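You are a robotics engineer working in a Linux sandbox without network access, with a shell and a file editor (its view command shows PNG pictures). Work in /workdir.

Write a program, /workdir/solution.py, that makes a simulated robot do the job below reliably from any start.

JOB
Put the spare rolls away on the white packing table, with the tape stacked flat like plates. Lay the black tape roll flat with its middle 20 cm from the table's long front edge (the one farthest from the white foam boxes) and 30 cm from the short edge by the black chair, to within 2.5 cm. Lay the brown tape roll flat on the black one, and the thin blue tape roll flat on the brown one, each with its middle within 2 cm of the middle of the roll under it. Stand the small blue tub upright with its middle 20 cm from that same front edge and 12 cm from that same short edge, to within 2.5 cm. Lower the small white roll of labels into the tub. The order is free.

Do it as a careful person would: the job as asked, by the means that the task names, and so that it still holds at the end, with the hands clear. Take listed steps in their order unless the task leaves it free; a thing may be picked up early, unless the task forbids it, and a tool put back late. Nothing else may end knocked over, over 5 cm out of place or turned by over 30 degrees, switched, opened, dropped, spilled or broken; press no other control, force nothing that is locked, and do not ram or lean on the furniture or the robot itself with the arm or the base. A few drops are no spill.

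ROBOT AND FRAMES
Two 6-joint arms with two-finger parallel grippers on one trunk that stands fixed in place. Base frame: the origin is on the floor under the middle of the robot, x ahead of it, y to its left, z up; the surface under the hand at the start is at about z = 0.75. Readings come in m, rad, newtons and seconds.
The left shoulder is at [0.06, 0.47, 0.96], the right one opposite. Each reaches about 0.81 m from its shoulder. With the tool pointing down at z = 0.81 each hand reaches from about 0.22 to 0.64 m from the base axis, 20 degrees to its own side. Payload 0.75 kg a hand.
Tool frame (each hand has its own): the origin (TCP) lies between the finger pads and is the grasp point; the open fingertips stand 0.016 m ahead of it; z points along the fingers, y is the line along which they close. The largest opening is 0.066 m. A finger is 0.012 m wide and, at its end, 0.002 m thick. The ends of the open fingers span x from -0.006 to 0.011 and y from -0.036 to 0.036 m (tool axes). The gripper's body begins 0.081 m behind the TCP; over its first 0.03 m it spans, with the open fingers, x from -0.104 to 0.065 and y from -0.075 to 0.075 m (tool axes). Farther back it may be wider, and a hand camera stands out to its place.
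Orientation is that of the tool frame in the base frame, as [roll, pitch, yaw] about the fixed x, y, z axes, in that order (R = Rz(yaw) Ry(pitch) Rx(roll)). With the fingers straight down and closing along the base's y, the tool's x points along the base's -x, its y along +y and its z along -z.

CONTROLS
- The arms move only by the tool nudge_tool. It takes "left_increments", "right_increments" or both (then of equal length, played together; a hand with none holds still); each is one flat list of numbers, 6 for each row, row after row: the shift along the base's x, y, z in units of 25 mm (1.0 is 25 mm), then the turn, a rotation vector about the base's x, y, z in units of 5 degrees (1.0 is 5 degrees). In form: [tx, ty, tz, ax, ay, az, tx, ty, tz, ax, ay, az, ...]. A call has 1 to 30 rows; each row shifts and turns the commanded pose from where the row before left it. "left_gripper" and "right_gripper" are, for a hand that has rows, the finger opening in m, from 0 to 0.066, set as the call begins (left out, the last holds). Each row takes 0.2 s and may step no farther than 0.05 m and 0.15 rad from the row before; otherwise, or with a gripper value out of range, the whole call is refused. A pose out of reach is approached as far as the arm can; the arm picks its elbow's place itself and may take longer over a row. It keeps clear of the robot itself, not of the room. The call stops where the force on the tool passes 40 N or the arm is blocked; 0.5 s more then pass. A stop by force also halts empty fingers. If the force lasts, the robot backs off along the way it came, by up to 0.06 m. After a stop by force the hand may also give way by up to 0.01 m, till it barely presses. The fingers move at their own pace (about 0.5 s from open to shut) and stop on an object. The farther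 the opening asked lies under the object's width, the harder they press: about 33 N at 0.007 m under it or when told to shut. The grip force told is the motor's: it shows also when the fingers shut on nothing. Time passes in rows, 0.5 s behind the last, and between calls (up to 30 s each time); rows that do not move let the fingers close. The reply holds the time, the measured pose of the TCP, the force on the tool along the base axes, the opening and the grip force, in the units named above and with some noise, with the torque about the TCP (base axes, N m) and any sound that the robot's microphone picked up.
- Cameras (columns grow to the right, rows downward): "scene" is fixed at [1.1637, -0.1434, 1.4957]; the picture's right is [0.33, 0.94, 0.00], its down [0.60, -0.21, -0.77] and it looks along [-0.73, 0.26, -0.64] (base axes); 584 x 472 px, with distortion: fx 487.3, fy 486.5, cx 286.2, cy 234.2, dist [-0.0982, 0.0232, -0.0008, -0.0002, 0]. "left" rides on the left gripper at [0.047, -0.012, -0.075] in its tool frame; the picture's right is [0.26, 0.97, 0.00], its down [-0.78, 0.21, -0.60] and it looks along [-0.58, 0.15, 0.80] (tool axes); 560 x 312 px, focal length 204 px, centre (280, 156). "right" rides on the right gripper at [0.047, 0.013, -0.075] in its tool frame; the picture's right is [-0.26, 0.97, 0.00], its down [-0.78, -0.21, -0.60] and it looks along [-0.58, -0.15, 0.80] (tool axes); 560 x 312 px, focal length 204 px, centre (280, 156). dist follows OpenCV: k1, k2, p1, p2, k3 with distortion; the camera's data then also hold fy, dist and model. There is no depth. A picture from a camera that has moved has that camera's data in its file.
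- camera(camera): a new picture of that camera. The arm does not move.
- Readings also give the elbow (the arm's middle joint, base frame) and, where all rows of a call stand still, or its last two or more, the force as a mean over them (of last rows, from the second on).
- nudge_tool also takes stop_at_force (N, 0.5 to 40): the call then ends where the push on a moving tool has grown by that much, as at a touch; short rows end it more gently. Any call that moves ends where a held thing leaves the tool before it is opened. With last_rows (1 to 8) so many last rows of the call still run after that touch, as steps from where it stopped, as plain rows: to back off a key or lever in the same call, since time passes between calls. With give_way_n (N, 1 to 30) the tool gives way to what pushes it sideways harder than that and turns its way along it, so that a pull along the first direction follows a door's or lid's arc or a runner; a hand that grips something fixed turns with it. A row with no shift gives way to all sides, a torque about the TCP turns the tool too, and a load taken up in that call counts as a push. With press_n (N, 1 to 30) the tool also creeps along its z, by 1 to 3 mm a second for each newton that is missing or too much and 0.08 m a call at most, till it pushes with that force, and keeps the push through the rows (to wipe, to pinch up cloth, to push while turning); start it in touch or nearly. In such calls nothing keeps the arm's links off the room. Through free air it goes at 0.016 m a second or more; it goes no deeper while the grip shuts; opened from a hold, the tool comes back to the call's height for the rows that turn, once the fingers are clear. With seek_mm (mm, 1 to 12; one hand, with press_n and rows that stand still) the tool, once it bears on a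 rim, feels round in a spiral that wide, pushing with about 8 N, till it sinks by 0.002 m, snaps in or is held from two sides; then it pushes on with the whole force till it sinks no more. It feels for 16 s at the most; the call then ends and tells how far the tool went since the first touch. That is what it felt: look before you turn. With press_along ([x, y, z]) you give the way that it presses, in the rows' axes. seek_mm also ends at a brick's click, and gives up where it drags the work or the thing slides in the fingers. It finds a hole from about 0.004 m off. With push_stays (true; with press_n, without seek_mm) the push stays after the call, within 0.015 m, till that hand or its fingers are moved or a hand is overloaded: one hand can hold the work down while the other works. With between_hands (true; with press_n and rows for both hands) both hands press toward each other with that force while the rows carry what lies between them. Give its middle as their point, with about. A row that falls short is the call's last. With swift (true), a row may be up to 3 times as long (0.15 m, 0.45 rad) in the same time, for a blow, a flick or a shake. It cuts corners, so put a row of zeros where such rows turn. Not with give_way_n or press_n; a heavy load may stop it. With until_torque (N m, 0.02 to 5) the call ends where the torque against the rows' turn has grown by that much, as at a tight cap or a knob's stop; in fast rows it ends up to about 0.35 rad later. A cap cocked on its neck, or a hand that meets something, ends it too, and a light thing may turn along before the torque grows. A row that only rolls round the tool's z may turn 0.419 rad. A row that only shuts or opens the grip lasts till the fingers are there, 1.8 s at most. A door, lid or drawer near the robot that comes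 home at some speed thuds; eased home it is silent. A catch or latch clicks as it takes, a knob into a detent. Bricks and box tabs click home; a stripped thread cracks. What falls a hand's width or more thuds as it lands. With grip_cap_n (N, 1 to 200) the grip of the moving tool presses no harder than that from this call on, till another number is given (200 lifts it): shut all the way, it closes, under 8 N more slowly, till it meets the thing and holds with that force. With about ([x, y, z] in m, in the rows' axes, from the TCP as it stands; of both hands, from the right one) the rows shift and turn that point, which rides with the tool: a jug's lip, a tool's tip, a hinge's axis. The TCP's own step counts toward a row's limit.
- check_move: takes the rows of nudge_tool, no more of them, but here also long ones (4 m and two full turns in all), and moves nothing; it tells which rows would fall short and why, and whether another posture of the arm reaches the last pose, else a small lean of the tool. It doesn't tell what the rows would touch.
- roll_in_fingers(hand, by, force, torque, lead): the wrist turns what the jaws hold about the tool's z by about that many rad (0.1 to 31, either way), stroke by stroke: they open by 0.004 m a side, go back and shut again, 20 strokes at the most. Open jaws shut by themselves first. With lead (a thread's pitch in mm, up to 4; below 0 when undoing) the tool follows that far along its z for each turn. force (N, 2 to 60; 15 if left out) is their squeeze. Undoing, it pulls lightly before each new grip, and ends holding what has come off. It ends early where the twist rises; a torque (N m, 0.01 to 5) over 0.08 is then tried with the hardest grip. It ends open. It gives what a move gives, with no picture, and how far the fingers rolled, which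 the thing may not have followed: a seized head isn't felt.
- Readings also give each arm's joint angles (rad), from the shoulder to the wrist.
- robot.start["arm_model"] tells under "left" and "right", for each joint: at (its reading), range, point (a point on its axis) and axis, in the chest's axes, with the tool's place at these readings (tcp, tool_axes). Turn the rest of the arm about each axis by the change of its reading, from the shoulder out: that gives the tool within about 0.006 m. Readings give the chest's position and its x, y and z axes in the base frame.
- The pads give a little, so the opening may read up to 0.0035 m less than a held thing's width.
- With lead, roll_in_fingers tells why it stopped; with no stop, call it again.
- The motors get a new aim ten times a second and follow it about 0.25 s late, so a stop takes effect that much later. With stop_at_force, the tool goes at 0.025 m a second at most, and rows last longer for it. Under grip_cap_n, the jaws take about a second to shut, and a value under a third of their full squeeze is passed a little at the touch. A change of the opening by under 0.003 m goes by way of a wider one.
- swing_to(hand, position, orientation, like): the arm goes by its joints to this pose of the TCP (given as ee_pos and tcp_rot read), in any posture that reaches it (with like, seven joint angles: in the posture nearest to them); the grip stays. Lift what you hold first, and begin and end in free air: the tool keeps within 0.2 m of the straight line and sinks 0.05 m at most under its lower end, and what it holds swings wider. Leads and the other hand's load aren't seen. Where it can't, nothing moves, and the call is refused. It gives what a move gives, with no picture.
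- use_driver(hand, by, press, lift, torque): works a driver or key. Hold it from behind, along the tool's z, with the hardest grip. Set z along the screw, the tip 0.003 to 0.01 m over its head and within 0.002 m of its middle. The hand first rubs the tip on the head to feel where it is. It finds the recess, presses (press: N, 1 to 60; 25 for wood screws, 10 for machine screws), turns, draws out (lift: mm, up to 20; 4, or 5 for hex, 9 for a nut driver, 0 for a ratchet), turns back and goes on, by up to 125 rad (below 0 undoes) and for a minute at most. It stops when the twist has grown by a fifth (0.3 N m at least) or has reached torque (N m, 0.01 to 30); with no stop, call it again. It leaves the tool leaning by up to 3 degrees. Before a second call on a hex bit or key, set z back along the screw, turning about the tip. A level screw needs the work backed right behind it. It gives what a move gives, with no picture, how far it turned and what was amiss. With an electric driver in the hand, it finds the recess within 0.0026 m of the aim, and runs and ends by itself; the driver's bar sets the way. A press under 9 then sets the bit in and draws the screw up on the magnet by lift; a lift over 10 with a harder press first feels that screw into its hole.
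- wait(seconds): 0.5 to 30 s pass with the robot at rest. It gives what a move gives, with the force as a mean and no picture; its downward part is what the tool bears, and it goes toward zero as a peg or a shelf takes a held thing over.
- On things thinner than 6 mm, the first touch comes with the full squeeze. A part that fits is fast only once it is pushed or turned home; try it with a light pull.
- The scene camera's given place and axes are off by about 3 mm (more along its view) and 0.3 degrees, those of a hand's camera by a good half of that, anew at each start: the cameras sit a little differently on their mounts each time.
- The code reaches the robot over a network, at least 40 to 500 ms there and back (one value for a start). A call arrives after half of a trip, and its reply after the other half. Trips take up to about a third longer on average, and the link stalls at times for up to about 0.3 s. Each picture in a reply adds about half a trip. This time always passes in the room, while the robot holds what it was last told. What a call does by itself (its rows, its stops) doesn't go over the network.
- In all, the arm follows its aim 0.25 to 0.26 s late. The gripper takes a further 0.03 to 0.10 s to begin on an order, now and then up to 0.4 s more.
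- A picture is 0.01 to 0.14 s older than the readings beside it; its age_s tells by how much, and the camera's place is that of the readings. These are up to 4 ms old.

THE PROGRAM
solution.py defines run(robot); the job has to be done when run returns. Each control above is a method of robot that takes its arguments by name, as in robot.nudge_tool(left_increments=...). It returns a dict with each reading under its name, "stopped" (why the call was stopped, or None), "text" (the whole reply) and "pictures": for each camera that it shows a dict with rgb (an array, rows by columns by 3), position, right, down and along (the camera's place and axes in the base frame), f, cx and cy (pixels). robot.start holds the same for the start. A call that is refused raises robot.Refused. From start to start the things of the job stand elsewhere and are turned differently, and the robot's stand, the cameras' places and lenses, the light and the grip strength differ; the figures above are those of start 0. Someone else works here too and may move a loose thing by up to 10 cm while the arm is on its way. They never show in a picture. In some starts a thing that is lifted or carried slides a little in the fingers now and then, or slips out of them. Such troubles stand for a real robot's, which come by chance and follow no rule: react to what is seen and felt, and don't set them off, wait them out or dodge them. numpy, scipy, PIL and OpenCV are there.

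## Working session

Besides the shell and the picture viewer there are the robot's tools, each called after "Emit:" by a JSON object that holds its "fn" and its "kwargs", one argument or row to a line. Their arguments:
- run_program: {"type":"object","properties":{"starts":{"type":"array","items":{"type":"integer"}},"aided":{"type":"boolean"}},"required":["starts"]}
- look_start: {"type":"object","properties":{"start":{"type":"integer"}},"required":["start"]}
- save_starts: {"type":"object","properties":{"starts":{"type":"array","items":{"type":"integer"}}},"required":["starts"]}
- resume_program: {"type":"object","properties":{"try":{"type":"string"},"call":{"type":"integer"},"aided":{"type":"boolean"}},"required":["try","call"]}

Start 0 reads:
time_s: 0.0
left_ee_pos: [0.3473, 0.0715, 1.0222]
left_tcp_rot: [3.129, -0.008, -3.142]
left_force: [0.0, -0.6, 0.7]
left_ft_torque: [0.03, 0.0, -0.05]
left_finger_gap: 0.0658
left_grasp_force: 0.0
left_joint angles: [0.946, 0.497, 0.0, 0.984, 0.002, 1.676, 0.944]
left_elbow: [0.1734, 0.3102, 1.1941]
right_ee_pos: [0.3115, -0.1687, 1.0789]
right_tcp_rot: [-3.133, -0.007, -3.14]
right_force: [0.4, 0.2, 1.1]
right_ft_torque: [-0.04, 0.0, -0.01]
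right_finger_gap: 0.0655
right_grasp_force: 0.1
right_joint angles: [0.876, 0.124, 0.0, 1.351, 0.0, 1.677, 0.873]
right_elbow: [0.1225, -0.3963, 1.2524]
chest position: [-0.0001, 0.0001, 0.96]
chest axes: [[1.0, -0.0002, 0.0], [0.0002, 1.0, 0.0], [0.0, 0.0, 1.0]]
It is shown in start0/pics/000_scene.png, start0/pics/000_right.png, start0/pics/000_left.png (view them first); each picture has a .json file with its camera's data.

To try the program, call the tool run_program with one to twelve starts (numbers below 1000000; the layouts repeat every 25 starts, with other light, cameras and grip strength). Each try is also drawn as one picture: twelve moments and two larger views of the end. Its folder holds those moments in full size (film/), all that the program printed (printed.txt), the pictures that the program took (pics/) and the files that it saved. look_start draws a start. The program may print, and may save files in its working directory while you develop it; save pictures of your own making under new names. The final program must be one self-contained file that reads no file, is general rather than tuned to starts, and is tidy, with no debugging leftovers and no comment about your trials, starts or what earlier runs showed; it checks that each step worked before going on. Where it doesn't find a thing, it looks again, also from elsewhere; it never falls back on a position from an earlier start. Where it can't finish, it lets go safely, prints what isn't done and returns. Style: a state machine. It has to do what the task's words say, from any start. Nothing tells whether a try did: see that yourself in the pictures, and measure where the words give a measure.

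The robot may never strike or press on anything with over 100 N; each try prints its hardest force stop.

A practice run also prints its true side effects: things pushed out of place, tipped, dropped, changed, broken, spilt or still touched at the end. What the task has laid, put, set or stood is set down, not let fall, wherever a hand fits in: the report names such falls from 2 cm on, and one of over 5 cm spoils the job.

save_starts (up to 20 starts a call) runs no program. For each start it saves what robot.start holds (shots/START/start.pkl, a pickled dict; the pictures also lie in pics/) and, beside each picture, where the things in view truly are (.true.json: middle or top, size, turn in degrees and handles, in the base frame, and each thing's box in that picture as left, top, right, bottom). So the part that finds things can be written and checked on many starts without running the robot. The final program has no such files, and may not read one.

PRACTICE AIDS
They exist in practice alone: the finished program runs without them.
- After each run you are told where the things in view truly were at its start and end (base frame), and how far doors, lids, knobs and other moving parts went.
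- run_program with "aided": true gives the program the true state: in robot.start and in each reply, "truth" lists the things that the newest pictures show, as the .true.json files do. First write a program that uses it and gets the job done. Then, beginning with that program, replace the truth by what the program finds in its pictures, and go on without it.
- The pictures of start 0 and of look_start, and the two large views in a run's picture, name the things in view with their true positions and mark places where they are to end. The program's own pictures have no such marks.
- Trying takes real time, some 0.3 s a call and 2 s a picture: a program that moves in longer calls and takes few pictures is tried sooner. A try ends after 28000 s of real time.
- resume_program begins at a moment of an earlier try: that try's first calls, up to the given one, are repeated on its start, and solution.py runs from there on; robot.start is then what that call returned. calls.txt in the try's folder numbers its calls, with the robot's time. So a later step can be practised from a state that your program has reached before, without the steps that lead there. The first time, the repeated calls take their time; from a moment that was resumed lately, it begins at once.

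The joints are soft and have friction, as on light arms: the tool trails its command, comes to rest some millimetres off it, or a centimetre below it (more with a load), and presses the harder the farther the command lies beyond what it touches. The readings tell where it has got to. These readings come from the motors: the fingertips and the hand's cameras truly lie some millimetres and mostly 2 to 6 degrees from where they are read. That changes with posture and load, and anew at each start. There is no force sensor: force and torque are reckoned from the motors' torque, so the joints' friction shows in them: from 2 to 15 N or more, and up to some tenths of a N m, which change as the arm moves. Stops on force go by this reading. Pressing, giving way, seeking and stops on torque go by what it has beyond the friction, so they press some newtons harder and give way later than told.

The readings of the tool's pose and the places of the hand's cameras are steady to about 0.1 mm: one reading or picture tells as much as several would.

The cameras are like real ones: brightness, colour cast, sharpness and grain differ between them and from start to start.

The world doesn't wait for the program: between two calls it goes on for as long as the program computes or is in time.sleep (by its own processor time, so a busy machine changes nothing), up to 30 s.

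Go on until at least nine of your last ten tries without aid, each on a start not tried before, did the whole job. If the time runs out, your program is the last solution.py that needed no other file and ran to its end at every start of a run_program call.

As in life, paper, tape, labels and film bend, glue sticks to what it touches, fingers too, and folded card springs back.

```bash
cd /workdir; ls -laR . | head -50; cat start0/pics/*.json; nproc; free -g; python3 -c "import cv2, numpy, scipy; print(cv2.__version__, numpy.__version__, scipy.__version__)"; pip list 2>/dev/null
```

```text
.:
total 16
drwxr-xr-x  4 agent agent 4096 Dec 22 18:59 .
drwxr-xr-x 22 root  root  4096 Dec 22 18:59 ..
drwxr-xr-x  2 agent agent 4096 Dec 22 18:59 pics
drwxr-xr-x  3 agent agent 4096 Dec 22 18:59 start0

./pics:
total 8
drwxr-xr-x 2 agent agent 4096 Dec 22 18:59 .
drwxr-xr-x 4 agent agent 4096 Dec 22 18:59 ..

./start0:
total 12
drwxr-xr-x 3 agent agent 4096 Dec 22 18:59 .
drwxr-xr-x 4 agent agent 4096 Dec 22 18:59 ..
drwxr-xr-x 2 agent agent 4096 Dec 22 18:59 pics

./start0/pics:
total 784
drwxr-xr-x 2 agent agent   4096 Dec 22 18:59 .
drwxr-xr-x 3 agent agent   4096 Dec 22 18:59 ..
-rw-r--r-- 1 agent agent    198 Jan  1  1970 000_left.json
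-rw-r--r-- 1 agent agent 225131 Jan  1  1970 000_left.png
-rw-r--r-- 1 agent agent    198 Jan  1  1970 000_right.json
-rw-r--r-- 1 agent agent 212300 Jan  1  1970 000_right.png
-rw-r--r-- 1 agent agent    278 Jan  1  1970 000_scene.json
-rw-r--r-- 1 agent agent 342441 Jan  1  1970 000_scene.png
{"position": [0.3007, 0.0577, 1.0982], "right": [-0.2546, 0.9669, 0.0147], "down": [0.7819, 0.1969, 0.5915], "along": [0.5691, 0.1621, -0.8062], "f": 204.2, "cx": 280.0, "cy": 156.0, "age_s": 0.047}{"position": [0.2647, -0.156, 1.1544], "right": [0.255, 0.9669, -0.0098], "down": [0.7807, -0.1998, 0.592], "along": [0.5704, -0.1586, -0.8059], "f": 204.2, "cx": 280.0, "cy": 156.0, "age_s": 0.039}{"position": [1.1637, -0.1434, 1.4957], "right": [0.3337, 0.9427, 0.0], "down": [0.5999, -0.2123, -0.7714], "along": [-0.7272, 0.2574, -0.6363], "f": 487.3, "cx": 286.2, "cy": 234.2, "fy": 486.5, "dist": [-0.0982, 0.0232, -0.0008, -0.0002, 0], "model": "radial", "age_s": 0.018}2
               total        used        free      shared  buff/cache   available
Mem:               3           0           3           0           0           3
Swap:              0           0           0
4.12.0 2.3.5 1.16.1
```

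View /workdir/start0/pics/000_scene.png

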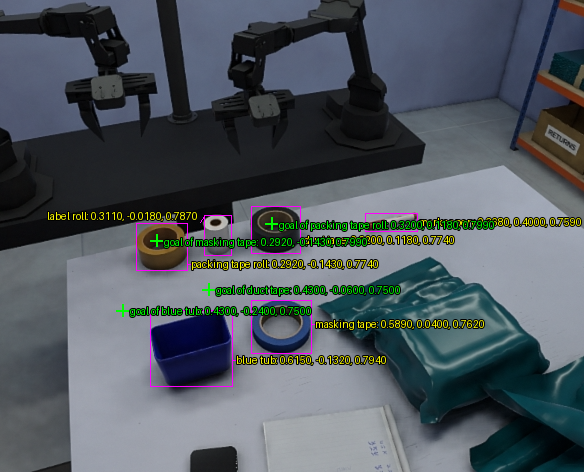

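View /workdir/start0/pics/000_right.png

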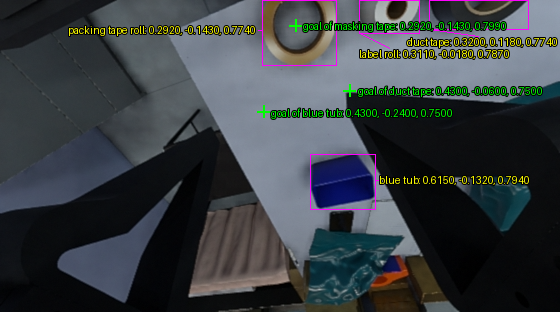

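View /workdir/start0/pics/000_left.png

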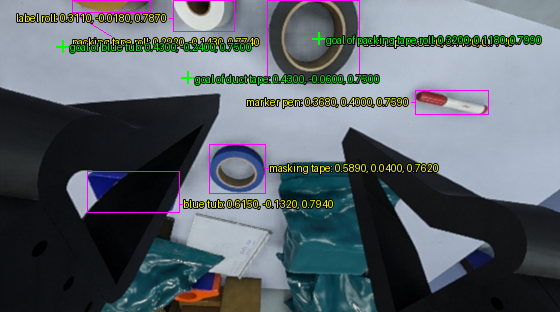

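Emit:
{"fn": "save_starts", "kwargs": {
  "starts": [0,1,2,3,4,5,6,7,8,9,10,11,12]
}}

```text
shots/0: start.pkl, pics/000_scene.true.json, pics/000_right.true.json, pics/000_left.true.json
shots/1: start.pkl, pics/000_scene.true.json, pics/000_right.true.json, pics/000_left.true.json
shots/2: start.pkl, pics/000_scene.true.json, pics/000_right.true.json, pics/000_left.true.json
shots/3: start.pkl, pics/000_scene.true.json, pics/000_right.true.json, pics/000_left.true.json
shots/4: start.pkl, pics/000_scene.true.json, pics/000_right.true.json, pics/000_left.true.json
shots/5: start.pkl, pics/000_scene.true.json, pics/000_right.true.json, pics/000_left.true.json
shots/6: start.pkl, pics/000_scene.true.json, pics/000_right.true.json, pics/000_left.true.json
shots/7: start.pkl, pics/000_scene.true.json, pics/000_right.true.json, pics/000_left.true.json
shots/8: start.pkl, pics/000_scene.true.json, pics/000_right.true.json, pics/000_left.true.json
shots/9: start.pkl, pics/000_scene.true.json, pics/000_right.true.json, pics/000_left.true.json
shots/10: start.pkl, pics/000_scene.true.json, pics/000_right.true.json, pics/000_left.true.json
shots/11: start.pkl, pics/000_scene.true.json, pics/000_right.true.json, pics/000_left.true.json
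shots/12: start.pkl, pics/000_scene.true.json, pics/000_right.true.json, pics/000_left.true.json
```

```bash
cd /workdir; ls -R shots/0; cat shots/0/pics/000_scene.true.json; echo; python3 -c "
import pickle
s=pickle.load(open('shots/0/start.pkl','rb'))
for k,v in s.items():
    if k=='pictures':
        for c,p in v.items(): print(c,{a:(b if a!='rgb' else b.shape) for a,b in p.items()})
    else: print(k,':',v)
"
```

```text
shots/0:
pics
start.pkl

shots/0/pics:
000_left.json
000_left.png
000_left.true.json
000_right.json
000_right.png
000_right.true.json
000_scene.json
000_scene.png
000_scene.true.json
{"time_s": 0.0, "things": [{"name": "duct tape", "centre": [0.32, 0.118, 0.774], "size": [0.115, 0.115, 0.048], "yaw": 5.0, "tilt": 0, "foot_top_z": [0.75, 0.798], "box": [251, 206, 300, 253]}, {"name": "front packing table strip", "top": [0.365, 0.247, 0.75], "size": [1.14, 0.23], "yaw": -90.0}, {"name": "packing tape roll", "centre": [0.292, -0.143, 0.774], "size": [0.108, 0.105, 0.048], "yaw": 92.0, "tilt": 0, "foot_top_z": [0.75, 0.798], "box": [136, 223, 187, 270]}, {"name": "masking tape", "centre": [0.589, 0.04, 0.762], "size": [0.112, 0.112, 0.025], "yaw": -173.0, "tilt": 0, "foot_top_z": [0.75, 0.775], "box": [251, 300, 311, 353]}, {"name": "blue tub", "centre": [0.615, -0.132, 0.794], "size": [0.13, 0.078, 0.088], "yaw": -90.0, "tilt": 0, "foot_top_z": [0.75, 0.838], "box": [150, 310, 232, 386]}, {"name": "label roll", "centre": [0.311, -0.018, 0.787], "size": [0.054, 0.054, 0.074], "yaw": 172.0, "tilt": 0, "foot_top_z": [0.75, 0.824], "box": [204, 215, 231, 255]}, {"name": "marker pen", "centre": [0.368, 0.4, 0.759], "size": [0.135, 0.02, 0.018], "yaw": -90.0, "tilt": 0, "foot_top_z": [0.75, 0.768], "box": [365, 213, 417, 231]}]}
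stopped : None
text : time_s: 0.0
left_ee_pos: [0.3473, 0.0715, 1.0222]
left_tcp_rot: [3.129, -0.008, -3.142]
left_force: [0.0, -0.6, 0.7]
left_ft_torque: [0.03, 0.0, -0.05]
left_finger_gap: 0.0658
left_grasp_force: 0.0
left_joint angles: [0.946, 0.497, 0.0, 0.984, 0.002, 1.676, 0.944]
left_elbow: [0.1734, 0.3102, 1.1941]
right_ee_pos: [0.3115, -0.1687, 1.0789]
right_tcp_rot: [-3.133, -0.007, -3.14]
right_force: [0.4, 0.2, 1.1]
right_ft_torque: [-0.04, 0.0, -0.01]
right_finger_gap: 0.0655
right_grasp_force: 0.1
right_joint angles: [0.876, 0.124, 0.0, 1.351, 0.0, 1.677, 0.873]
right_elbow: [0.1225, -0.3963, 1.2524]
chest position: [-0.0001, 0.0001, 0.96]
chest axes: [[1.0, -0.0002, 0.0], [0.0002, 1.0, 0.0], [0.0, 0.0, 1.0]]
time_s : 0.0
left_ee_pos : [0.3473, 0.0715, 1.0222]
left_tcp_rot : [3.129, -0.008, -3.142]
left_force : [0.0, -0.6, 0.7]
left_ft_torque : [0.03, 0.0, -0.05]
left_finger_gap : 0.0658
left_grasp_force : 0.0
left_joint angles : [0.946, 0.497, 0.0, 0.984, 0.002, 1.676, 0.944]
left_elbow : [0.1734, 0.3102, 1.1941]
right_ee_pos : [0.3115, -0.1687, 1.0789]
right_tcp_rot : [-3.133, -0.007, -3.14]
right_force : [0.4, 0.2, 1.1]
right_ft_torque : [-0.04, 0.0, -0.01]
right_finger_gap : 0.0655
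right_grasp_force : 0.1
right_joint angles : [0.876, 0.124, 0.0, 1.351, 0.0, 1.677, 0.873]
right_elbow : [0.1225, -0.3963, 1.2524]
chest position : [-0.0001, 0.0001, 0.96]
chest axes : [[1.0, -0.0002, 0.0], [0.0002, 1.0, 0.0], [0.0, 0.0, 1.0]]
scene {'position': array([ 1.1637, -0.1434,  1.4957]), 'right': array([0.3337, 0.9427, 0.    ]), 'down': array([ 0.5999, -0.2123, -0.7714]), 'along': array([-0.7272,  0.2574, -0.6363]), 'f': 487.3, 'cx': 286.2, 'cy': 234.2, 'fy': 486.5, 'dist': array([-0.0982,  0.0232, -0.0008, -0.0002,  0.    ]), 'model': 'radial', 'age_s': 0.018, 'rgb': (472, 584, 3)}
right {'position': array([ 0.2647, -0.156 ,  1.1544]), 'right': array([ 0.255 ,  0.9669, -0.0098]), 'down': array([ 0.7807, -0.1998,  0.592 ]), 'along': array([ 0.5704, -0.1586, -0.8059]), 'f': 204.2, 'cx': 280.0, 'cy': 156.0, 'age_s': 0.039, 'rgb': (312, 560, 3)}
left {'position': array([0.3007, 0.0577, 1.0982]), 'right': array([-0.2546,  0.9669,  0.0147]), 'down': array([0.7819, 0.1969, 0.5915]), 'along': array([ 0.5691,  0.1621, -0.8062]), 'f': 204.2, 'cx': 280.0, 'cy': 156.0, 'age_s': 0.047, 'rgb': (312, 560, 3)}
arm_model : {'left': {'at': [0.94597, 0.49655, 0.0, 0.98506, 0.00087, 1.67499, 0.94475], 'range': [[-3.05433, 3.05433], [-1.81514, 1.22173], [0.0, 0.0], [0.03491, 3.10669], [-3.05433, 3.05433], [-1.8326, 2.19911], [-3.05433, 3.05433]], 'point': [[0.06, 0.47, -0.0481], [0.06, 0.47, 0.0], [0.06, 0.47, 0.0], [0.1742, 0.3116, 0.2354], [0.2907, 0.15, 0.2532], [0.349, 0.0692, 0.2621], [0.348, 0.0705, 0.1574]], 'axis': [[0.0, 0.0, -1.0], [0.8111, 0.5849, 0.0], [0.0, 0.0, 0.0], [0.8111, 0.5849, 0.0], [-0.5826, 0.8079, -0.0891], [0.8111, 0.5848, -0.0009], [0.0096, -0.0117, 0.9999]], 'slides': [False, False, False, False, False, False, False], 'tcp': [0.3472, 0.0716, 0.0624], 'tool_axes':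 [[-1.0, 0.0005, 0.0088], [0.0006, 0.9999, 0.0117], [-0.0088, 0.0117, -0.9999]]}, 'right': {'at': [0.87546, 0.12444, 0.0, 1.35123, 0.00035, 1.67761, 0.87301], 'range': [[-3.05433, 3.05433], [-1.81514, 1.22173], [0.0, 0.0], [0.03491, 3.10669], [-3.05433, 3.05433], [-1.8326, 2.19911], [-3.05433, 3.05433]], 'point': [[0.06, -0.47, -0.048], [0.06, -0.47, 0.0], [0.06, -0.47, 0.0], [0.1217, -0.396, 0.2903], [0.2493, -0.2432, 0.3093], [0.3131, -0.1667, 0.3188], [0.3123, -0.1677, 0.214]], 'axis': [[0.0, 0.0, 1.0], [-0.7678, 0.6407, 0.0], [0.0, 0.0, 0.0], [-0.7678, 0.6407, 0.0], [0.6378, 0.7643, 0.095], [-0.7678, 0.6407, 0.0003], [-0.0077, -0.0088, -0.9999]], 'slides': [False, False, False, False, False, False, False], 'tcp': [0.3116, -0.1685, 0.119], 'tool_axes': [[-1.0, -0.0015, 0.0069], [-0.0016, 1.0, -0.0088], [-0.0069, -0.0088, -0.9999]]}}
```

```bash
cd /workdir; mkdir -p tmp; python3 -c "
import cv2, numpy as np
ims=[cv2.imread(f'shots/{i}/pics/000_scene.png') for i in range(12)]
for i,im in enumerate(ims): print(im.shape); cv2.putText(im,str(i),(5,25),0,1,(0,255,255),2)
ims=[cv2.resize(i,(584,472)) for i in ims]
cv2.imwrite('tmp/m1.png',np.vstack([np.hstack(ims[0:3]),np.hstack(ims[3:6])]))
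cv2.imwrite('tmp/m2.png',np.vstack([np.hstack(ims[6:9]),np.hstack(ims[9:12])]))
"
```

```text
(472, 584, 3)
(472, 584, 3)
(472, 584, 3)
(472, 584, 3)
(472, 584, 3)
(472, 584, 3)
(472, 584, 3)
(472, 584, 3)
(472, 584, 3)
(472, 584, 3)
(472, 584, 3)
(472, 584, 3)
```

View /workdir/tmp/m1.png

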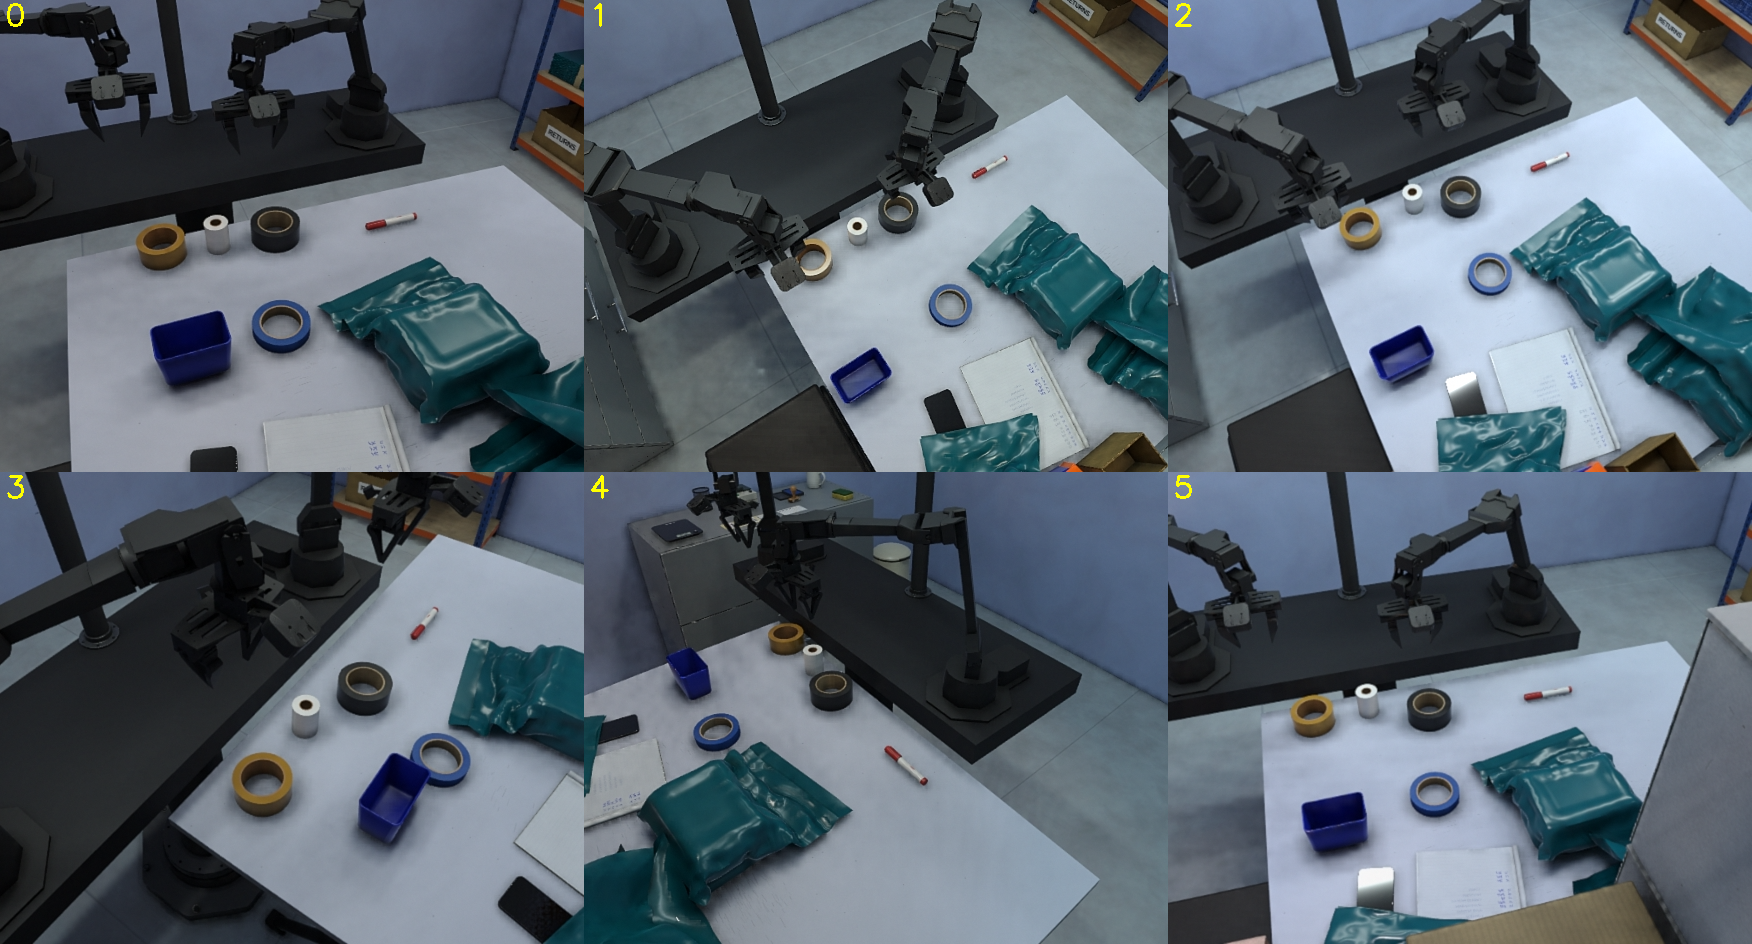

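View /workdir/tmp/m2.png

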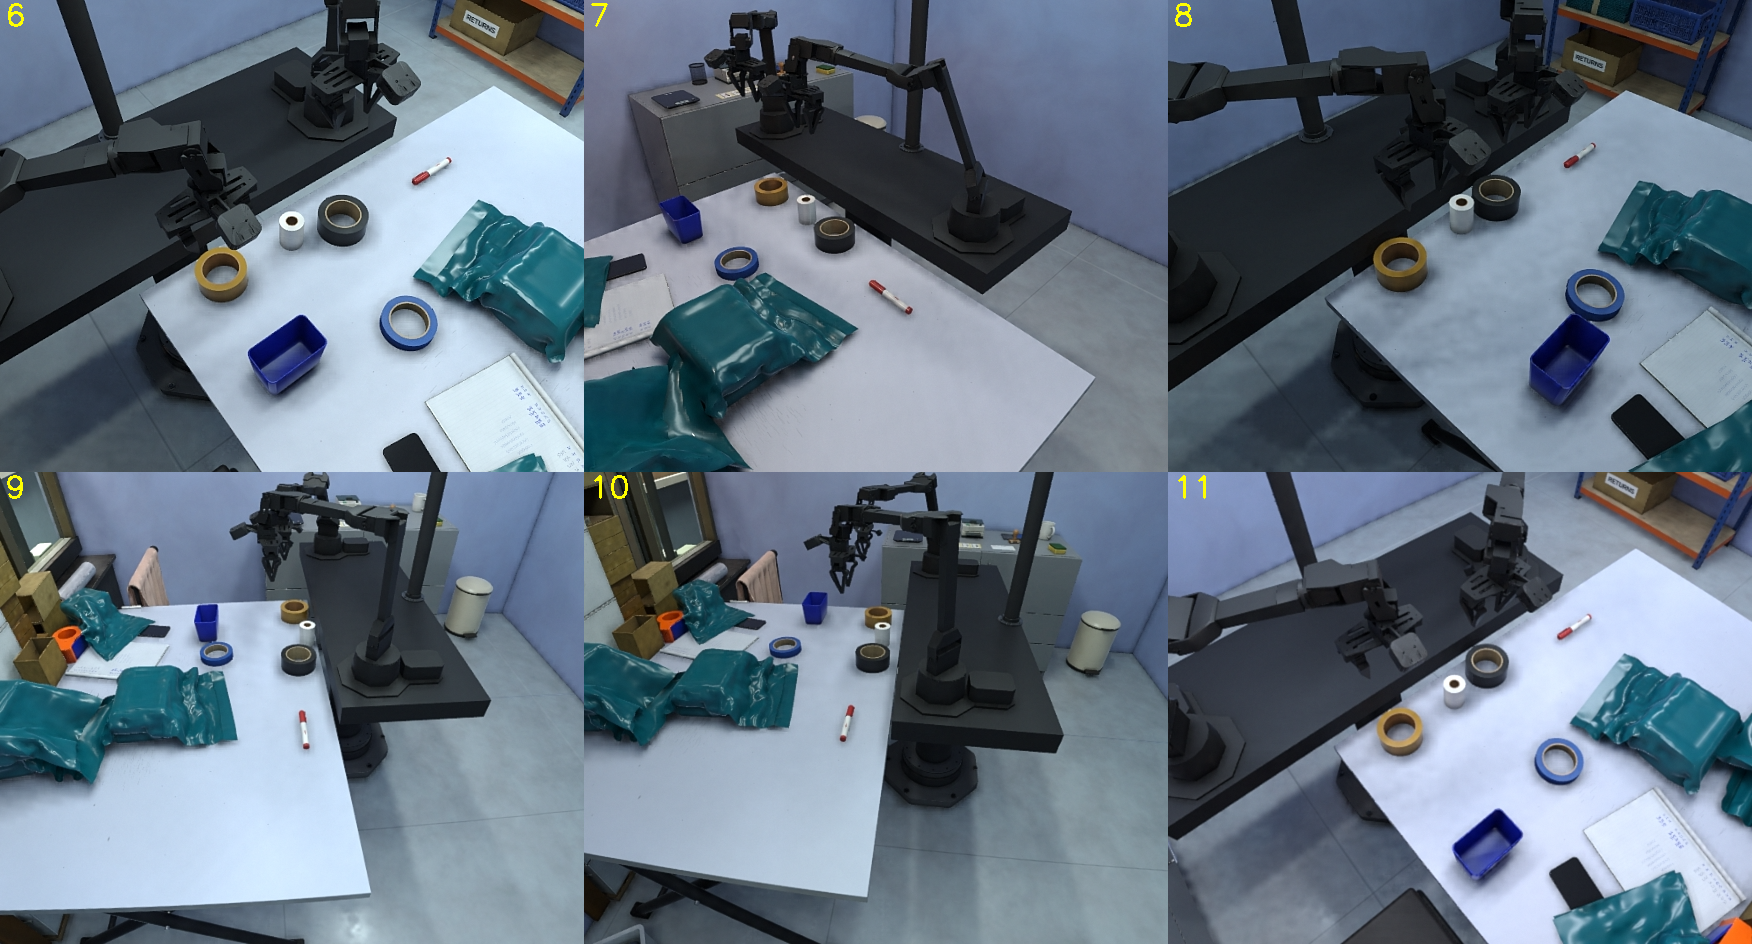

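Emit:
{"fn": "save_starts", "kwargs": {
  "starts": [13,14,15,16,17,18,19,20,21,22,23,24,25,26,27,28,29,30,31,32]
}}

```text
shots/13: start.pkl, pics/000_scene.true.json, pics/000_right.true.json, pics/000_left.true.json
shots/14: start.pkl, pics/000_scene.true.json, pics/000_right.true.json, pics/000_left.true.json
shots/15: start.pkl, pics/000_scene.true.json, pics/000_right.true.json, pics/000_left.true.json
shots/16: start.pkl, pics/000_scene.true.json, pics/000_right.true.json, pics/000_left.true.json
shots/17: start.pkl, pics/000_scene.true.json, pics/000_right.true.json, pics/000_left.true.json
shots/18: start.pkl, pics/000_scene.true.json, pics/000_right.true.json, pics/000_left.true.json
shots/19: start.pkl, pics/000_scene.true.json, pics/000_right.true.json, pics/000_left.true.json
shots/20: start.pkl, pics/000_scene.true.json, pics/000_right.true.json, pics/000_left.true.json
shots/21: start.pkl, pics/000_scene.true.json, pics/000_right.true.json, pics/000_left.true.json
shots/22: start.pkl, pics/000_scene.true.json, pics/000_right.true.json, pics/000_left.true.json
shots/23: start.pkl, pics/000_scene.true.json, pics/000_right.true.json, pics/000_left.true.json
shots/24: start.pkl, pics/000_scene.true.json, pics/000_right.true.json, pics/000_left.true.json
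shots/25: start.pkl, pics/000_scene.true.json, pics/000_right.true.json, pics/000_left.true.json
shots/26: start.pkl, pics/000_scene.true.json, pics/000_right.true.json, pics/000_left.true.json
shots/27: start.pkl, pics/000_scene.true.json, pics/000_right.true.json, pics/000_left.true.json
shots/28: start.pkl, pics/000_scene.true.json, pics/000_right.true.json, pics/000_left.true.json
shots/29: start.pkl, pics/000_scene.true.json, pics/000_right.true.json, pics/000_left.true.json
shots/30: start.pkl, pics/000_scene.true.json, pics/000_right.true.json, pics/000_left.true.json
shots/31: start.pkl, pics/000_scene.true.json, pics/000_right.true.json, pics/000_left.true.json
shots/32: start.pkl, pics/000_scene.true.json, pics/000_right.true.json, pics/000_left.true.json
```

```bash
cd /workdir; python3 -c "
import json,pickle,numpy as np
for i in range(33):
    T={}
    for c in ['scene','left','right']:
        for t in json.load(open(f'shots/{i}/pics/000_{c}.true.json'))['things']: T.setdefault(t['name'],t)
    s=pickle.load(open(f'shots/{i}/start.pkl','rb'))
    print(i,'cam',s['pictures']['scene']['position'],s['pictures']['scene']['f'],'L',s['left_ee_pos'],'R',s['right_ee_pos'])
    print('   ',' | '.join(f\"{n[:6]} {t.get('centre',t.get('top'))} {t['yaw']:.0f}\" for n,t in sorted(T.items())))
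    print('   ',' | '.join(f\"{t['size']}\" for n,t in sorted(T.items())))
"
```

```text
0 cam [ 1.1637 -0.1434  1.4957] 487.3 L [0.3473, 0.0715, 1.0222] R [0.3115, -0.1687, 1.0789]
    blue t [0.615, -0.132, 0.794] -90 | duct t [0.32, 0.118, 0.774] 5 | front  [0.365, 0.247, 0.75] -90 | label  [0.311, -0.018, 0.787] 172 | marker [0.368, 0.4, 0.759] -90 | maskin [0.589, 0.04, 0.762] -173 | packin [0.292, -0.143, 0.774] 92
    [0.13, 0.078, 0.088] | [0.115, 0.115, 0.048] | [1.14, 0.23] | [0.054, 0.054, 0.074] | [0.135, 0.02, 0.018] | [0.112, 0.112, 0.025] | [0.108, 0.105, 0.048]
1 cam [ 0.7133 -0.2217  1.8275] 413.7 L [0.3344, 0.1167, 1.0229] R [0.3577, -0.2169, 1.0641]
    blue t [0.605, -0.176, 0.754] -90 | blue t [0.605, -0.176, 0.794] -90 | duct t [0.27, 0.158, 0.774] 96 | front  [0.315, 0.347, 0.75] -90 | label  [0.266, 0.023, 0.787] 113 | maskin [0.573, 0.122, 0.762] 28 | packin [0.267, -0.124, 0.774] -25
    [0.112, 0.06] | [0.13, 0.078, 0.088] | [0.115, 0.115, 0.048] | [1.14, 0.23] | [0.054, 0.054, 0.074] | [0.112, 0.112, 0.025] | [0.108, 0.105, 0.048]
2 cam [ 0.9013 -0.1958  1.7575] 422.2 L [0.2781, 0.0832, 1.0558] R [0.3567, -0.2177, 1.0249]
    blue t [0.644, -0.188, 0.754] -90 | blue t [0.644, -0.188, 0.794] -90 | duct t [0.301, 0.14, 0.774] -81 | front  [0.315, 0.297, 0.75] -90 | label  [0.257, 0.014, 0.787] -16 | maskin [0.543, 0.098, 0.762] -19 | packin [0.27, -0.15, 0.774] -90
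    [0.112, 0.06] | [0.13, 0.078, 0.088] | [0.115, 0.115, 0.048] | [1.14, 0.23] | [0.054, 0.054, 0.074] | [0.112, 0.112, 0.025] | [0.108, 0.105, 0.048]
3 cam [ 0.5956 -0.4335  1.5312] 486.2 L [0.3291, 0.2581, 1.1116] R [0.2748, -0.0921, 1.0929]
    blue t [0.501, 0.026, 0.754] -90 | blue t [0.501, 0.026, 0.794] -90 | duct t [0.325, 0.25, 0.774] -90 | front  [0.315, 0.397, 0.75] -90 | label  [0.272, 0.102, 0.787] 130 | maskin [0.534, 0.18, 0.762] 8 | packin [0.291, -0.066, 0.774] 162
    [0.112, 0.06] | [0.13, 0.078, 0.088] | [0.115, 0.115, 0.048] | [1.14, 0.23] | [0.054, 0.054, 0.074] | [0.112, 0.112, 0.025] | [0.108, 0.105, 0.048]
4 cam [0.8058 1.0379 1.5802] 477.7 L [0.3223, 0.1464, 1.0244] R [0.317, -0.1585, 1.096]
    blue t [0.556, -0.095, 0.794] -90 | duct t [0.276, 0.186, 0.774] -85 | front  [0.315, 0.347, 0.75] -90 | label  [0.246, 0.055, 0.787] 152 | marker [0.286, 0.5, 0.759] -90 | maskin [0.585, 0.131, 0.762] -73 | packin [0.24, -0.11, 0.774] -7
    [0.13, 0.078, 0.088] | [0.115, 0.115, 0.048] | [1.14, 0.23] | [0.054, 0.054, 0.074] | [0.135, 0.02, 0.018] | [0.112, 0.112, 0.025] | [0.108, 0.105, 0.048]
5 cam [ 1.3956 -0.1017  1.8048] 583.8 L [0.3428, 0.0903, 1.023] R [0.3334, -0.253, 1.0841]
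    blue t [0.629, -0.153, 0.794] -90 | duct t [0.317, 0.122, 0.774] 90 | front  [0.315, 0.297, 0.75] -90 | label  [0.258, -0.028, 0.787] 81 | marker [0.323, 0.45, 0.759] -90 | maskin [0.581, 0.071, 0.762] 147 | packin [0.261, -0.172, 0.774] 147
    [0.13, 0.078, 0.088] | [0.115, 0.115, 0.048] | [1.14, 0.23] | [0.054, 0.054, 0.074] | [0.135, 0.02, 0.018] | [0.112, 0.112, 0.025] | [0.108, 0.105, 0.048]
6 cam [ 0.7793 -0.2297  1.6333] 482.1 L [0.3317, 0.2551, 1.114] R [0.3515, -0.0407, 1.0222]
    blue t [0.503, -0.008, 0.754] -90 | blue t [0.503, -0.008, 0.794] -90 | duct t [0.311, 0.3, 0.774] -90 | front  [0.315, 0.447, 0.75] -90 | label  [0.273, 0.182, 0.787] 9 | maskin [0.584, 0.236, 0.762] 169 | packin [0.266, 0.001, 0.774] 18
    [0.112, 0.06] | [0.13, 0.078, 0.088] | [0.115, 0.115, 0.048] | [1.14, 0.23] | [0.054, 0.054, 0.074] | [0.112, 0.112, 0.025] | [0.108, 0.105, 0.048]
7 cam [0.9002 1.003  1.4907] 443.7 L [0.2838, 0.0621, 1.0629] R [0.3129, -0.166, 1.101]
    blue t [0.592, -0.152, 0.794] -90 | duct t [0.287, 0.176, 0.774] -93 | front  [0.315, 0.297, 0.75] -90 | label  [0.281, 0.034, 0.787] -178 | maskin [0.552, 0.095, 0.762] -65 | packin [0.29, -0.155, 0.774] 144
    [0.13, 0.078, 0.088] | [0.115, 0.115, 0.048] | [1.14, 0.23] | [0.054, 0.054, 0.074] | [0.112, 0.112, 0.025] | [0.108, 0.105, 0.048]
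8 cam [ 0.75   -0.4607  1.4805] 451.1 L [0.3273, 0.1351, 1.0237] R [0.3364, -0.1098, 1.0232]
    blue t [0.623, -0.065, 0.754] -90 | blue t [0.623, -0.065, 0.794] -90 | duct t [0.249, 0.19, 0.774] -179 | front  [0.315, 0.347, 0.75] -90 | label  [0.241, 0.08, 0.787] -2 | maskin [0.573, 0.116, 0.762] -76 | packin [0.246, -0.105, 0.774] -155
    [0.112, 0.06] | [0.13, 0.078, 0.088] | [0.115, 0.115, 0.048] | [1.14, 0.23] | [0.054, 0.054, 0.074] | [0.112, 0.112, 0.025] | [0.108, 0.105, 0.048]
9 cam [0.3711 1.3395 1.5336] 392.2 L [0.3392, 0.2445, 1.0565] R [0.29, -0.003, 1.0213]
    blue t [0.576, 0.079, 0.754] -90 | blue t [0.576, 0.079, 0.794] -90 | duct t [0.264, 0.3, 0.774] -90 | front  [0.315, 0.447, 0.75] -90 | label  [0.221, 0.165, 0.787] -89 | maskin [0.538, 0.229, 0.762] -110 | packin [0.251, -0.018, 0.774] 107
    [0.112, 0.06] | [0.13, 0.078, 0.088] | [0.115, 0.115, 0.048] | [1.14, 0.23] | [0.054, 0.054, 0.074] | [0.112, 0.112, 0.025] | [0.108, 0.105, 0.048]
10 cam [0.1445 1.3096 1.4565] 384.4 L [0.3519, 0.2265, 1.0246] R [0.3417, -0.0925, 1.0229]Traceback (most recent call last):
  File "<string>", line 9, in <module>
    print('   ',' | '.join(f"{n[:6]} {t.get('centre',t.get('top'))} {t['yaw']:.0f}" for n,t in sorted(T.items())))
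                ~~~~~~~~~~^^^^^^^^^^^^^^^^^^^^^^^^^^^^^^^^^^^^^^^^^^^^^^^^^^^^^^^^^^^^^^^^^^^^^^^^^^^^^^^^^^^^^^^
  File "<string>", line 9, in <genexpr>
    print('   ',' | '.join(f"{n[:6]} {t.get('centre',t.get('top'))} {t['yaw']:.0f}" for n,t in sorted(T.items())))
                                                                     ~^^^^^^^
KeyError: 'yaw'
```

```bash
cd /workdir; cat > tmp/tr.py <<'E'
import json,pickle,numpy as np
def truth(i):
    T={}
    for c in ['scene','left','right']:
        for t in json.load(open(f'/workdir/shots/{i}/pics/000_{c}.true.json'))['things']: T.setdefault(t['name'],t)
    return T
def start(i): return pickle.load(open(f'/workdir/shots/{i}/start.pkl','rb'))
E
python3 -c "
import sys; sys.path.insert(0,'tmp')
from tr import *
names=set()
for i in range(33):
    T=truth(i); s=start(i); names|=set(T)
    print(i,'cam',s['pictures']['scene']['position'],s['pictures']['scene']['f'],'L',s['left_ee_pos'],'R',s['right_ee_pos'])
    print('   ',' | '.join(f\"{n[:6]} {t.get('centre',t.get('top'))[:2]} {t.get('yaw',999):.0f}\" for n,t in sorted(T.items()) if n in ('blue tub','duct tape','front packing table strip','label roll','masking tape','packing tape roll')))
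print(names)
print(truth(10))
print(truth(1))
"
```

```text
0 cam [ 1.1637 -0.1434  1.4957] 487.3 L [0.3473, 0.0715, 1.0222] R [0.3115, -0.1687, 1.0789]
    blue t [0.615, -0.132] -90 | duct t [0.32, 0.118] 5 | front  [0.365, 0.247] -90 | label  [0.311, -0.018] 172 | maskin [0.589, 0.04] -173 | packin [0.292, -0.143] 92
1 cam [ 0.7133 -0.2217  1.8275] 413.7 L [0.3344, 0.1167, 1.0229] R [0.3577, -0.2169, 1.0641]
    blue t [0.605, -0.176] -90 | duct t [0.27, 0.158] 96 | front  [0.315, 0.347] -90 | label  [0.266, 0.023] 113 | maskin [0.573, 0.122] 28 | packin [0.267, -0.124] -25
2 cam [ 0.9013 -0.1958  1.7575] 422.2 L [0.2781, 0.0832, 1.0558] R [0.3567, -0.2177, 1.0249]
    blue t [0.644, -0.188] -90 | duct t [0.301, 0.14] -81 | front  [0.315, 0.297] -90 | label  [0.257, 0.014] -16 | maskin [0.543, 0.098] -19 | packin [0.27, -0.15] -90
3 cam [ 0.5956 -0.4335  1.5312] 486.2 L [0.3291, 0.2581, 1.1116] R [0.2748, -0.0921, 1.0929]
    blue t [0.501, 0.026] -90 | duct t [0.325, 0.25] -90 | front  [0.315, 0.397] -90 | label  [0.272, 0.102] 130 | maskin [0.534, 0.18] 8 | packin [0.291, -0.066] 162
4 cam [0.8058 1.0379 1.5802] 477.7 L [0.3223, 0.1464, 1.0244] R [0.317, -0.1585, 1.096]
    blue t [0.556, -0.095] -90 | duct t [0.276, 0.186] -85 | front  [0.315, 0.347] -90 | label  [0.246, 0.055] 152 | maskin [0.585, 0.131] -73 | packin [0.24, -0.11] -7
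5 cam [ 1.3956 -0.1017  1.8048] 583.8 L [0.3428, 0.0903, 1.023] R [0.3334, -0.253, 1.0841]
    blue t [0.629, -0.153] -90 | duct t [0.317, 0.122] 90 | front  [0.315, 0.297] -90 | label  [0.258, -0.028] 81 | maskin [0.581, 0.071] 147 | packin [0.261, -0.172] 147
6 cam [ 0.7793 -0.2297  1.6333] 482.1 L [0.3317, 0.2551, 1.114] R [0.3515, -0.0407, 1.0222]
    blue t [0.503, -0.008] -90 | duct t [0.311, 0.3] -90 | front  [0.315, 0.447] -90 | label  [0.273, 0.182] 9 | maskin [0.584, 0.236] 169 | packin [0.266, 0.001] 18
7 cam [0.9002 1.003  1.4907] 443.7 L [0.2838, 0.0621, 1.0629] R [0.3129, -0.166, 1.101]
    blue t [0.592, -0.152] -90 | duct t [0.287, 0.176] -93 | front  [0.315, 0.297] -90 | label  [0.281, 0.034] -178 | maskin [0.552, 0.095] -65 | packin [0.29, -0.155] 144
8 cam [ 0.75   -0.4607  1.4805] 451.1 L [0.3273, 0.1351, 1.0237] R [0.3364, -0.1098, 1.0232]
    blue t [0.623, -0.065] -90 | duct t [0.249, 0.19] -179 | front  [0.315, 0.347] -90 | label  [0.241, 0.08] -2 | maskin [0.573, 0.116] -76 | packin [0.246, -0.105] -155
9 cam [0.3711 1.3395 1.5336] 392.2 L [0.3392, 0.2445, 1.0565] R [0.29, -0.003, 1.0213]
    blue t [0.576, 0.079] -90 | duct t [0.264, 0.3] -90 | front  [0.315, 0.447] -90 | label  [0.221, 0.165] -89 | maskin [0.538, 0.229] -110 | packin [0.251, -0.018] 107
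10 cam [0.1445 1.3096 1.4565] 384.4 L [0.3519, 0.2265, 1.0246] R [0.3417, -0.0925, 1.0229]
    blue t [0.536, -0.084] -90 | duct t [0.269, 0.224] 66 | front  [0.315, 0.397] -90 | label  [0.25, 0.088] -90 | maskin [0.587, 0.175] 92 | packin [0.283, -0.075] -104
11 cam [ 0.7517 -0.2973  1.6866] 434.2 L [0.3177, 0.1568, 1.0579] R [0.2808, -0.0728, 1.0565]
    blue t [0.611, -0.096] -90 | duct t [0.253, 0.23] 10 | front  [0.315, 0.397] -90 | label  [0.271, 0.103] 79 | maskin [0.567, 0.176] -110 | packin [0.27, -0.065] -90
12 cam [ 0.9663 -0.1943  1.54  ] 490.3 L [0.4404, 0.3409, 1.0455] R [0.3523, -0.0387, 1.0222]
    blue t [0.571, 0.073] -90 | duct t [0.318, 0.274] -93 | front  [0.315, 0.447] -90 | label  [0.264, 0.151] 175 | maskin [0.615, 0.235] 122 | packin [0.301, 0.0] -90
13 cam [ 1.1764 -0.4619  1.6139] 583.8 L [0.2941, 0.1981, 1.134] R [0.2867, -0.0428, 1.0617]
    blue t [0.55, 0.059] -90 | duct t [0.269, 0.309] -174 | front  [0.315, 0.447] -90 | label  [0.265, 0.132] -140 | maskin [0.522, 0.229] 15 | packin [0.251, -0.02] 160
14 cam [1.0079 0.4443 1.7552] 446.1 L [0.3204, 0.1518, 1.0619] R [0.3382, -0.1044, 1.046]
    blue t [0.573, -0.004] -90 | duct t [0.283, 0.24] -3 | front  [0.315, 0.397] -90 | label  [0.28, 0.1] -90 | maskin [0.555, 0.171] -64 | packin [0.32, -0.053] -180
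15 cam [0.7795 0.9935 1.6792] 468.5 L [0.2671, 0.1135, 1.0784] R [0.3678, -0.1994, 1.0245]
    blue t [0.525, -0.18] -90 | duct t [0.309, 0.232] -178 | front  [0.315, 0.347] -90 | label  [0.279, 0.079] 101 | maskin [0.539, 0.144] 141 | packin [0.269, -0.104] 76
16 cam [ 0.7616 -0.1952  1.8335] 433.8 L [0.3454, 0.0802, 1.023] R [0.3585, -0.2162, 1.0637]
    blue t [0.641, -0.187] -90 | duct t [0.315, 0.119] -178 | front  [0.315, 0.297] -90 | label  [0.265, -0.013] 167 | maskin [0.54, 0.075] 42 | packin [0.276, -0.167] 37
17 cam [0.7511 1.0826 1.6886] 448.5 L [0.268, 0.1119, 1.0852] R [0.3074, -0.1764, 1.0746]
    blue t [0.669, -0.156] -90 | duct t [0.382, 0.184] 91 | front  [0.365, 0.347] -90 | label  [0.33, 0.05] -90 | maskin [0.587, 0.12] -80 | packin [0.36, -0.112] -23
18 cam [ 0.8285 -0.1186  1.7945] 453.7 L [0.3238, 0.1439, 1.0244] R [0.3264, -0.1377, 1.0471]
    blue t [0.58, -0.144] -90 | duct t [0.34, 0.184] -90 | front  [0.365, 0.347] -90 | label  [0.324, 0.052] 13 | maskin [0.65, 0.128] 65 | packin [0.34, -0.097] -109
19 cam [0.0715 1.1261 1.5479] 377.9 L [0.2784, 0.083, 1.0543] R [0.3193, -0.1538, 1.0246]
    blue t [0.618, -0.125] -90 | duct t [0.279, 0.118] 85 | front  [0.315, 0.297] -90 | label  [0.27, -0.02] -82 | maskin [0.543, 0.061] -125 | packin [0.283, -0.145] 0
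20 cam [ 0.861  -0.3943  1.5641] 455.5 L [0.3431, 0.0885, 1.0235] R [0.3214, -0.1494, 1.0237]
    blue t [0.637, -0.084] -90 | duct t [0.267, 0.15] -90 | front  [0.315, 0.297] -90 | label  [0.272, -0.012] 159 | maskin [0.534, 0.085] 10 | packin [0.283, -0.139] -5
21 cam [ 0.8116 -0.2564  1.6037] 471.6 L [0.3726, 0.2962, 1.0842] R [0.2812, -0.071, 1.0873]
    blue t [0.574, 0.034] -90 | duct t [0.291, 0.279] 173 | front  [0.315, 0.397] -90 | label  [0.262, 0.123] 142 | maskin [0.53, 0.19] -90 | packin [0.247, -0.053] 160
22 cam [ 0.6783 -0.1502  1.8044] 454.6 L [0.2657, 0.1159, 1.078] R [0.3655, -0.2034, 1.024]
    blue t [0.506, -0.132] -90 | duct t [0.325, 0.2] -90 | front  [0.315, 0.347] -90 | label  [0.276, 0.048] 173 | maskin [0.556, 0.122] 77 | packin [0.314, -0.119] -175
23 cam [0.2902 1.2576 1.5663] 395.6 L [0.3188, 0.1538, 1.024] R [0.312, -0.1675, 1.0473]
    blue t [0.649, -0.166] -90 | duct t [0.318, 0.2] -90 | front  [0.365, 0.347] -90 | label  [0.321, 0.078] 70 | maskin [0.65, 0.145] 11 | packin [0.292, -0.078] -15
24 cam [ 0.831  -0.2416  1.6376] 454.3 L [0.3146, 0.1623, 1.0928] R [0.2728, -0.0991, 1.0831]
    blue t [0.519, -0.105] -90 | duct t [0.271, 0.25] -90 | front  [0.315, 0.397] -90 | label  [0.215, 0.121] -176 | maskin [0.572, 0.169] -161 | packin [0.244, -0.047] -22
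25 cam [0.9341 0.8949 1.5468] 450.1 L [0.3406, 0.0982, 1.0235] R [0.2958, -0.1943, 1.1268]
    blue t [0.615, -0.132] -90 | duct t [0.32, 0.118] 5 | front  [0.365, 0.247] -90 | label  [0.311, -0.018] 172 | maskin [0.589, 0.04] -173 | packin [0.292, -0.143] 92
26 cam [1.0135 0.1187 1.8075] 450.9 L [0.3427, 0.0904, 1.0229] R [0.2936, -0.1978, 1.1375]
    blue t [0.605, -0.176] -90 | duct t [0.27, 0.158] 96 | front  [0.315, 0.347] -90 | label  [0.266, 0.023] 113 | maskin [0.573, 0.122] 28 | packin [0.267, -0.124] -25
27 cam [ 0.4513 -0.6577  1.488 ] 487.1 L [0.2759, 0.0905, 1.0965] R [0.3091, -0.1732, 1.0967]
    blue t [0.644, -0.188] -90 | duct t [0.301, 0.14] -81 | front  [0.315, 0.297] -90 | label  [0.257, 0.014] -16 | maskin [0.543, 0.098] -19 | packin [0.27, -0.15] -90
28 cam [ 0.649  -0.4691  1.4467] 490.0 L [0.3327, 0.2535, 1.1111] R [0.2753, -0.0911, 1.0823]
    blue t [0.501, 0.026] -90 | duct t [0.325, 0.25] -90 | front  [0.315, 0.397] -90 | label  [0.272, 0.102] 130 | maskin [0.534, 0.18] 9 | packin [0.291, -0.066] 162
29 cam [0.4513 0.9837 1.7749] 358.6 L [0.3314, 0.125, 1.0241] R [0.3355, -0.1126, 1.0229]
    blue t [0.556, -0.095] -90 | duct t [0.276, 0.186] -85 | front  [0.315, 0.347] -90 | label  [0.246, 0.055] 152 | maskin [0.585, 0.131] -73 | packin [0.24, -0.11] -7
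30 cam [1.1384 0.4079 1.6458] 410.9 L [0.2814, 0.0716, 1.0539] R [0.3699, -0.2463, 1.025]
    blue t [0.629, -0.153] -90 | duct t [0.317, 0.122] 90 | front  [0.315, 0.297] -90 | label  [0.258, -0.028] 81 | maskin [0.581, 0.071] 147 | packin [0.261, -0.172] 147
31 cam [0.793  0.9117 1.7819] 470.8 L [0.3395, 0.2442, 1.0708] R [0.3495, -0.0583, 1.0222]
    blue t [0.503, -0.008] -90 | duct t [0.311, 0.3] -90 | front  [0.315, 0.447] -90 | label  [0.273, 0.182] 9 | maskin [0.584, 0.236] 169 | packin [0.266, 0.001] 18
32 cam [ 0.6494 -0.5799  1.4457] 463.9 L [0.3393, 0.1026, 1.023] R [0.2629, -0.1225, 1.0712]
    blue t [0.592, -0.152] -90 | duct t [0.287, 0.176] -93 | front  [0.315, 0.297] -90 | label  [0.281, 0.034] -178 | maskin [0.552, 0.095] -65 | packin [0.29, -0.155] 144
{'blue tray', 'blue tub', 'duct tape', 'packing tape roll', 'label roll', 'front packing table strip', 'marker pen', 'front teal parcel', 'masking tape'}
{'duct tape': {'name': 'duct tape', 'centre': [0.269, 0.224, 0.774], 'size': [0.115, 0.115, 0.048], 'yaw': 66.0, 'tilt': 0, 'foot_top_z': [0.75, 0.798], 'box': [271, 171, 306, 201]}, 'front packing table strip': {'name': 'front packing table strip', 'top': [0.315, 0.397, 0.75], 'size': [1.14, 0.23], 'yaw': -90.0}, 'packing tape roll': {'name': 'packing tape roll', 'centre': [0.283, -0.075, 0.774], 'size': [0.108, 0.105, 0.048], 'yaw': -104.0, 'tilt': 0, 'foot_top_z': [0.75, 0.798], 'box': [281, 135, 308, 158]}, 'masking tape': {'name': 'masking tape', 'centre': [0.587, 0.175, 0.762], 'size': [0.112, 0.112, 0.025], 'yaw': 92.0, 'tilt': 0, 'foot_top_z': [0.75, 0.775], 'box': [185, 165, 218, 187]}, 'blue tub': {'name': 'blue tub', 'centre': [0.536, -0.084, 0.794], 'size': [0.13, 0.078, 0.088], 'yaw': -90.0, 'tilt': 0, 'foot_top_z': [0.75, 0.838], 'box': [218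, 120, 244, 153]}, 'label roll': {'name': 'label roll', 'centre': [0.25, 0.088, 0.787], 'size': [0.054, 0.054, 0.074], 'yaw': -90.0, 'tilt': 0, 'foot_top_z': [0.75, 0.824], 'box': [291, 150, 306, 174]}, 'marker pen': {'name': 'marker pen', 'centre': [0.3, 0.538, 0.759], 'size': [0.135, 0.02, 0.018], 'yaw': -90.0, 'tilt': 0, 'foot_top_z': [0.75, 0.768], 'box': [256, 232, 271, 270]}, 'front teal parcel': {'name': 'front teal parcel', 'centre': [0.657, 0.449, 0.784], 'corners': [[0.821, 0.325, 0.782], [0.799, 0.606, 0.788], [0.457, 0.575, 0.752], [0.513, 0.275, 0.758]], 'top_z': 0.851, 'box': [80, 175, 214, 256]}}
{'duct tape': {'name': 'duct tape', 'centre': [0.27, 0.158, 0.774], 'size': [0.115, 0.115, 0.048], 'yaw': 96.0, 'tilt': 0, 'foot_top_z': [0.75, 0.798], 'box': [294, 192, 335, 234]}, 'front packing table strip': {'name': 'front packing table strip', 'top': [0.315, 0.347, 0.75], 'size': [1.14, 0.23], 'yaw': -90.0}, 'packing tape roll': {'name': 'packing tape roll', 'centre': [0.267, -0.124, 0.774], 'size': [0.108, 0.105, 0.048], 'yaw': -25.0, 'tilt': 0, 'foot_top_z': [0.75, 0.798], 'box': [207, 239, 249, 281]}, 'masking tape': {'name': 'masking tape', 'centre': [0.573, 0.122, 0.762], 'size': [0.112, 0.112, 0.025], 'yaw': 28.0, 'tilt': 0, 'foot_top_z': [0.75, 0.775], 'box': [344, 283, 388, 327]}, 'blue tub': {'name': 'blue tub', 'centre': [0.605, -0.176, 0.794], 'size': [0.13, 0.078, 0.088], 'yaw': -90.0, 'tilt': 0, 'foot_top_z': [0.75, 0.838], 'box': [246, 347, 308, 403]}, 'label roll': {'name': 'label roll', 'centre': [0.266, 0.023, 0.787], 'size': [0.054, 0.054, 0.074], 'yaw': 113.0, 'tilt': 0, 'foot_top_z': [0.75, 0.824], 'box': [263, 217, 284, 246]}, 'blue tray': {'name': 'blue tray', 'top': [0.605, -0.176, 0.754], 'size': [0.112, 0.06], 'yaw': -90.0}}
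```

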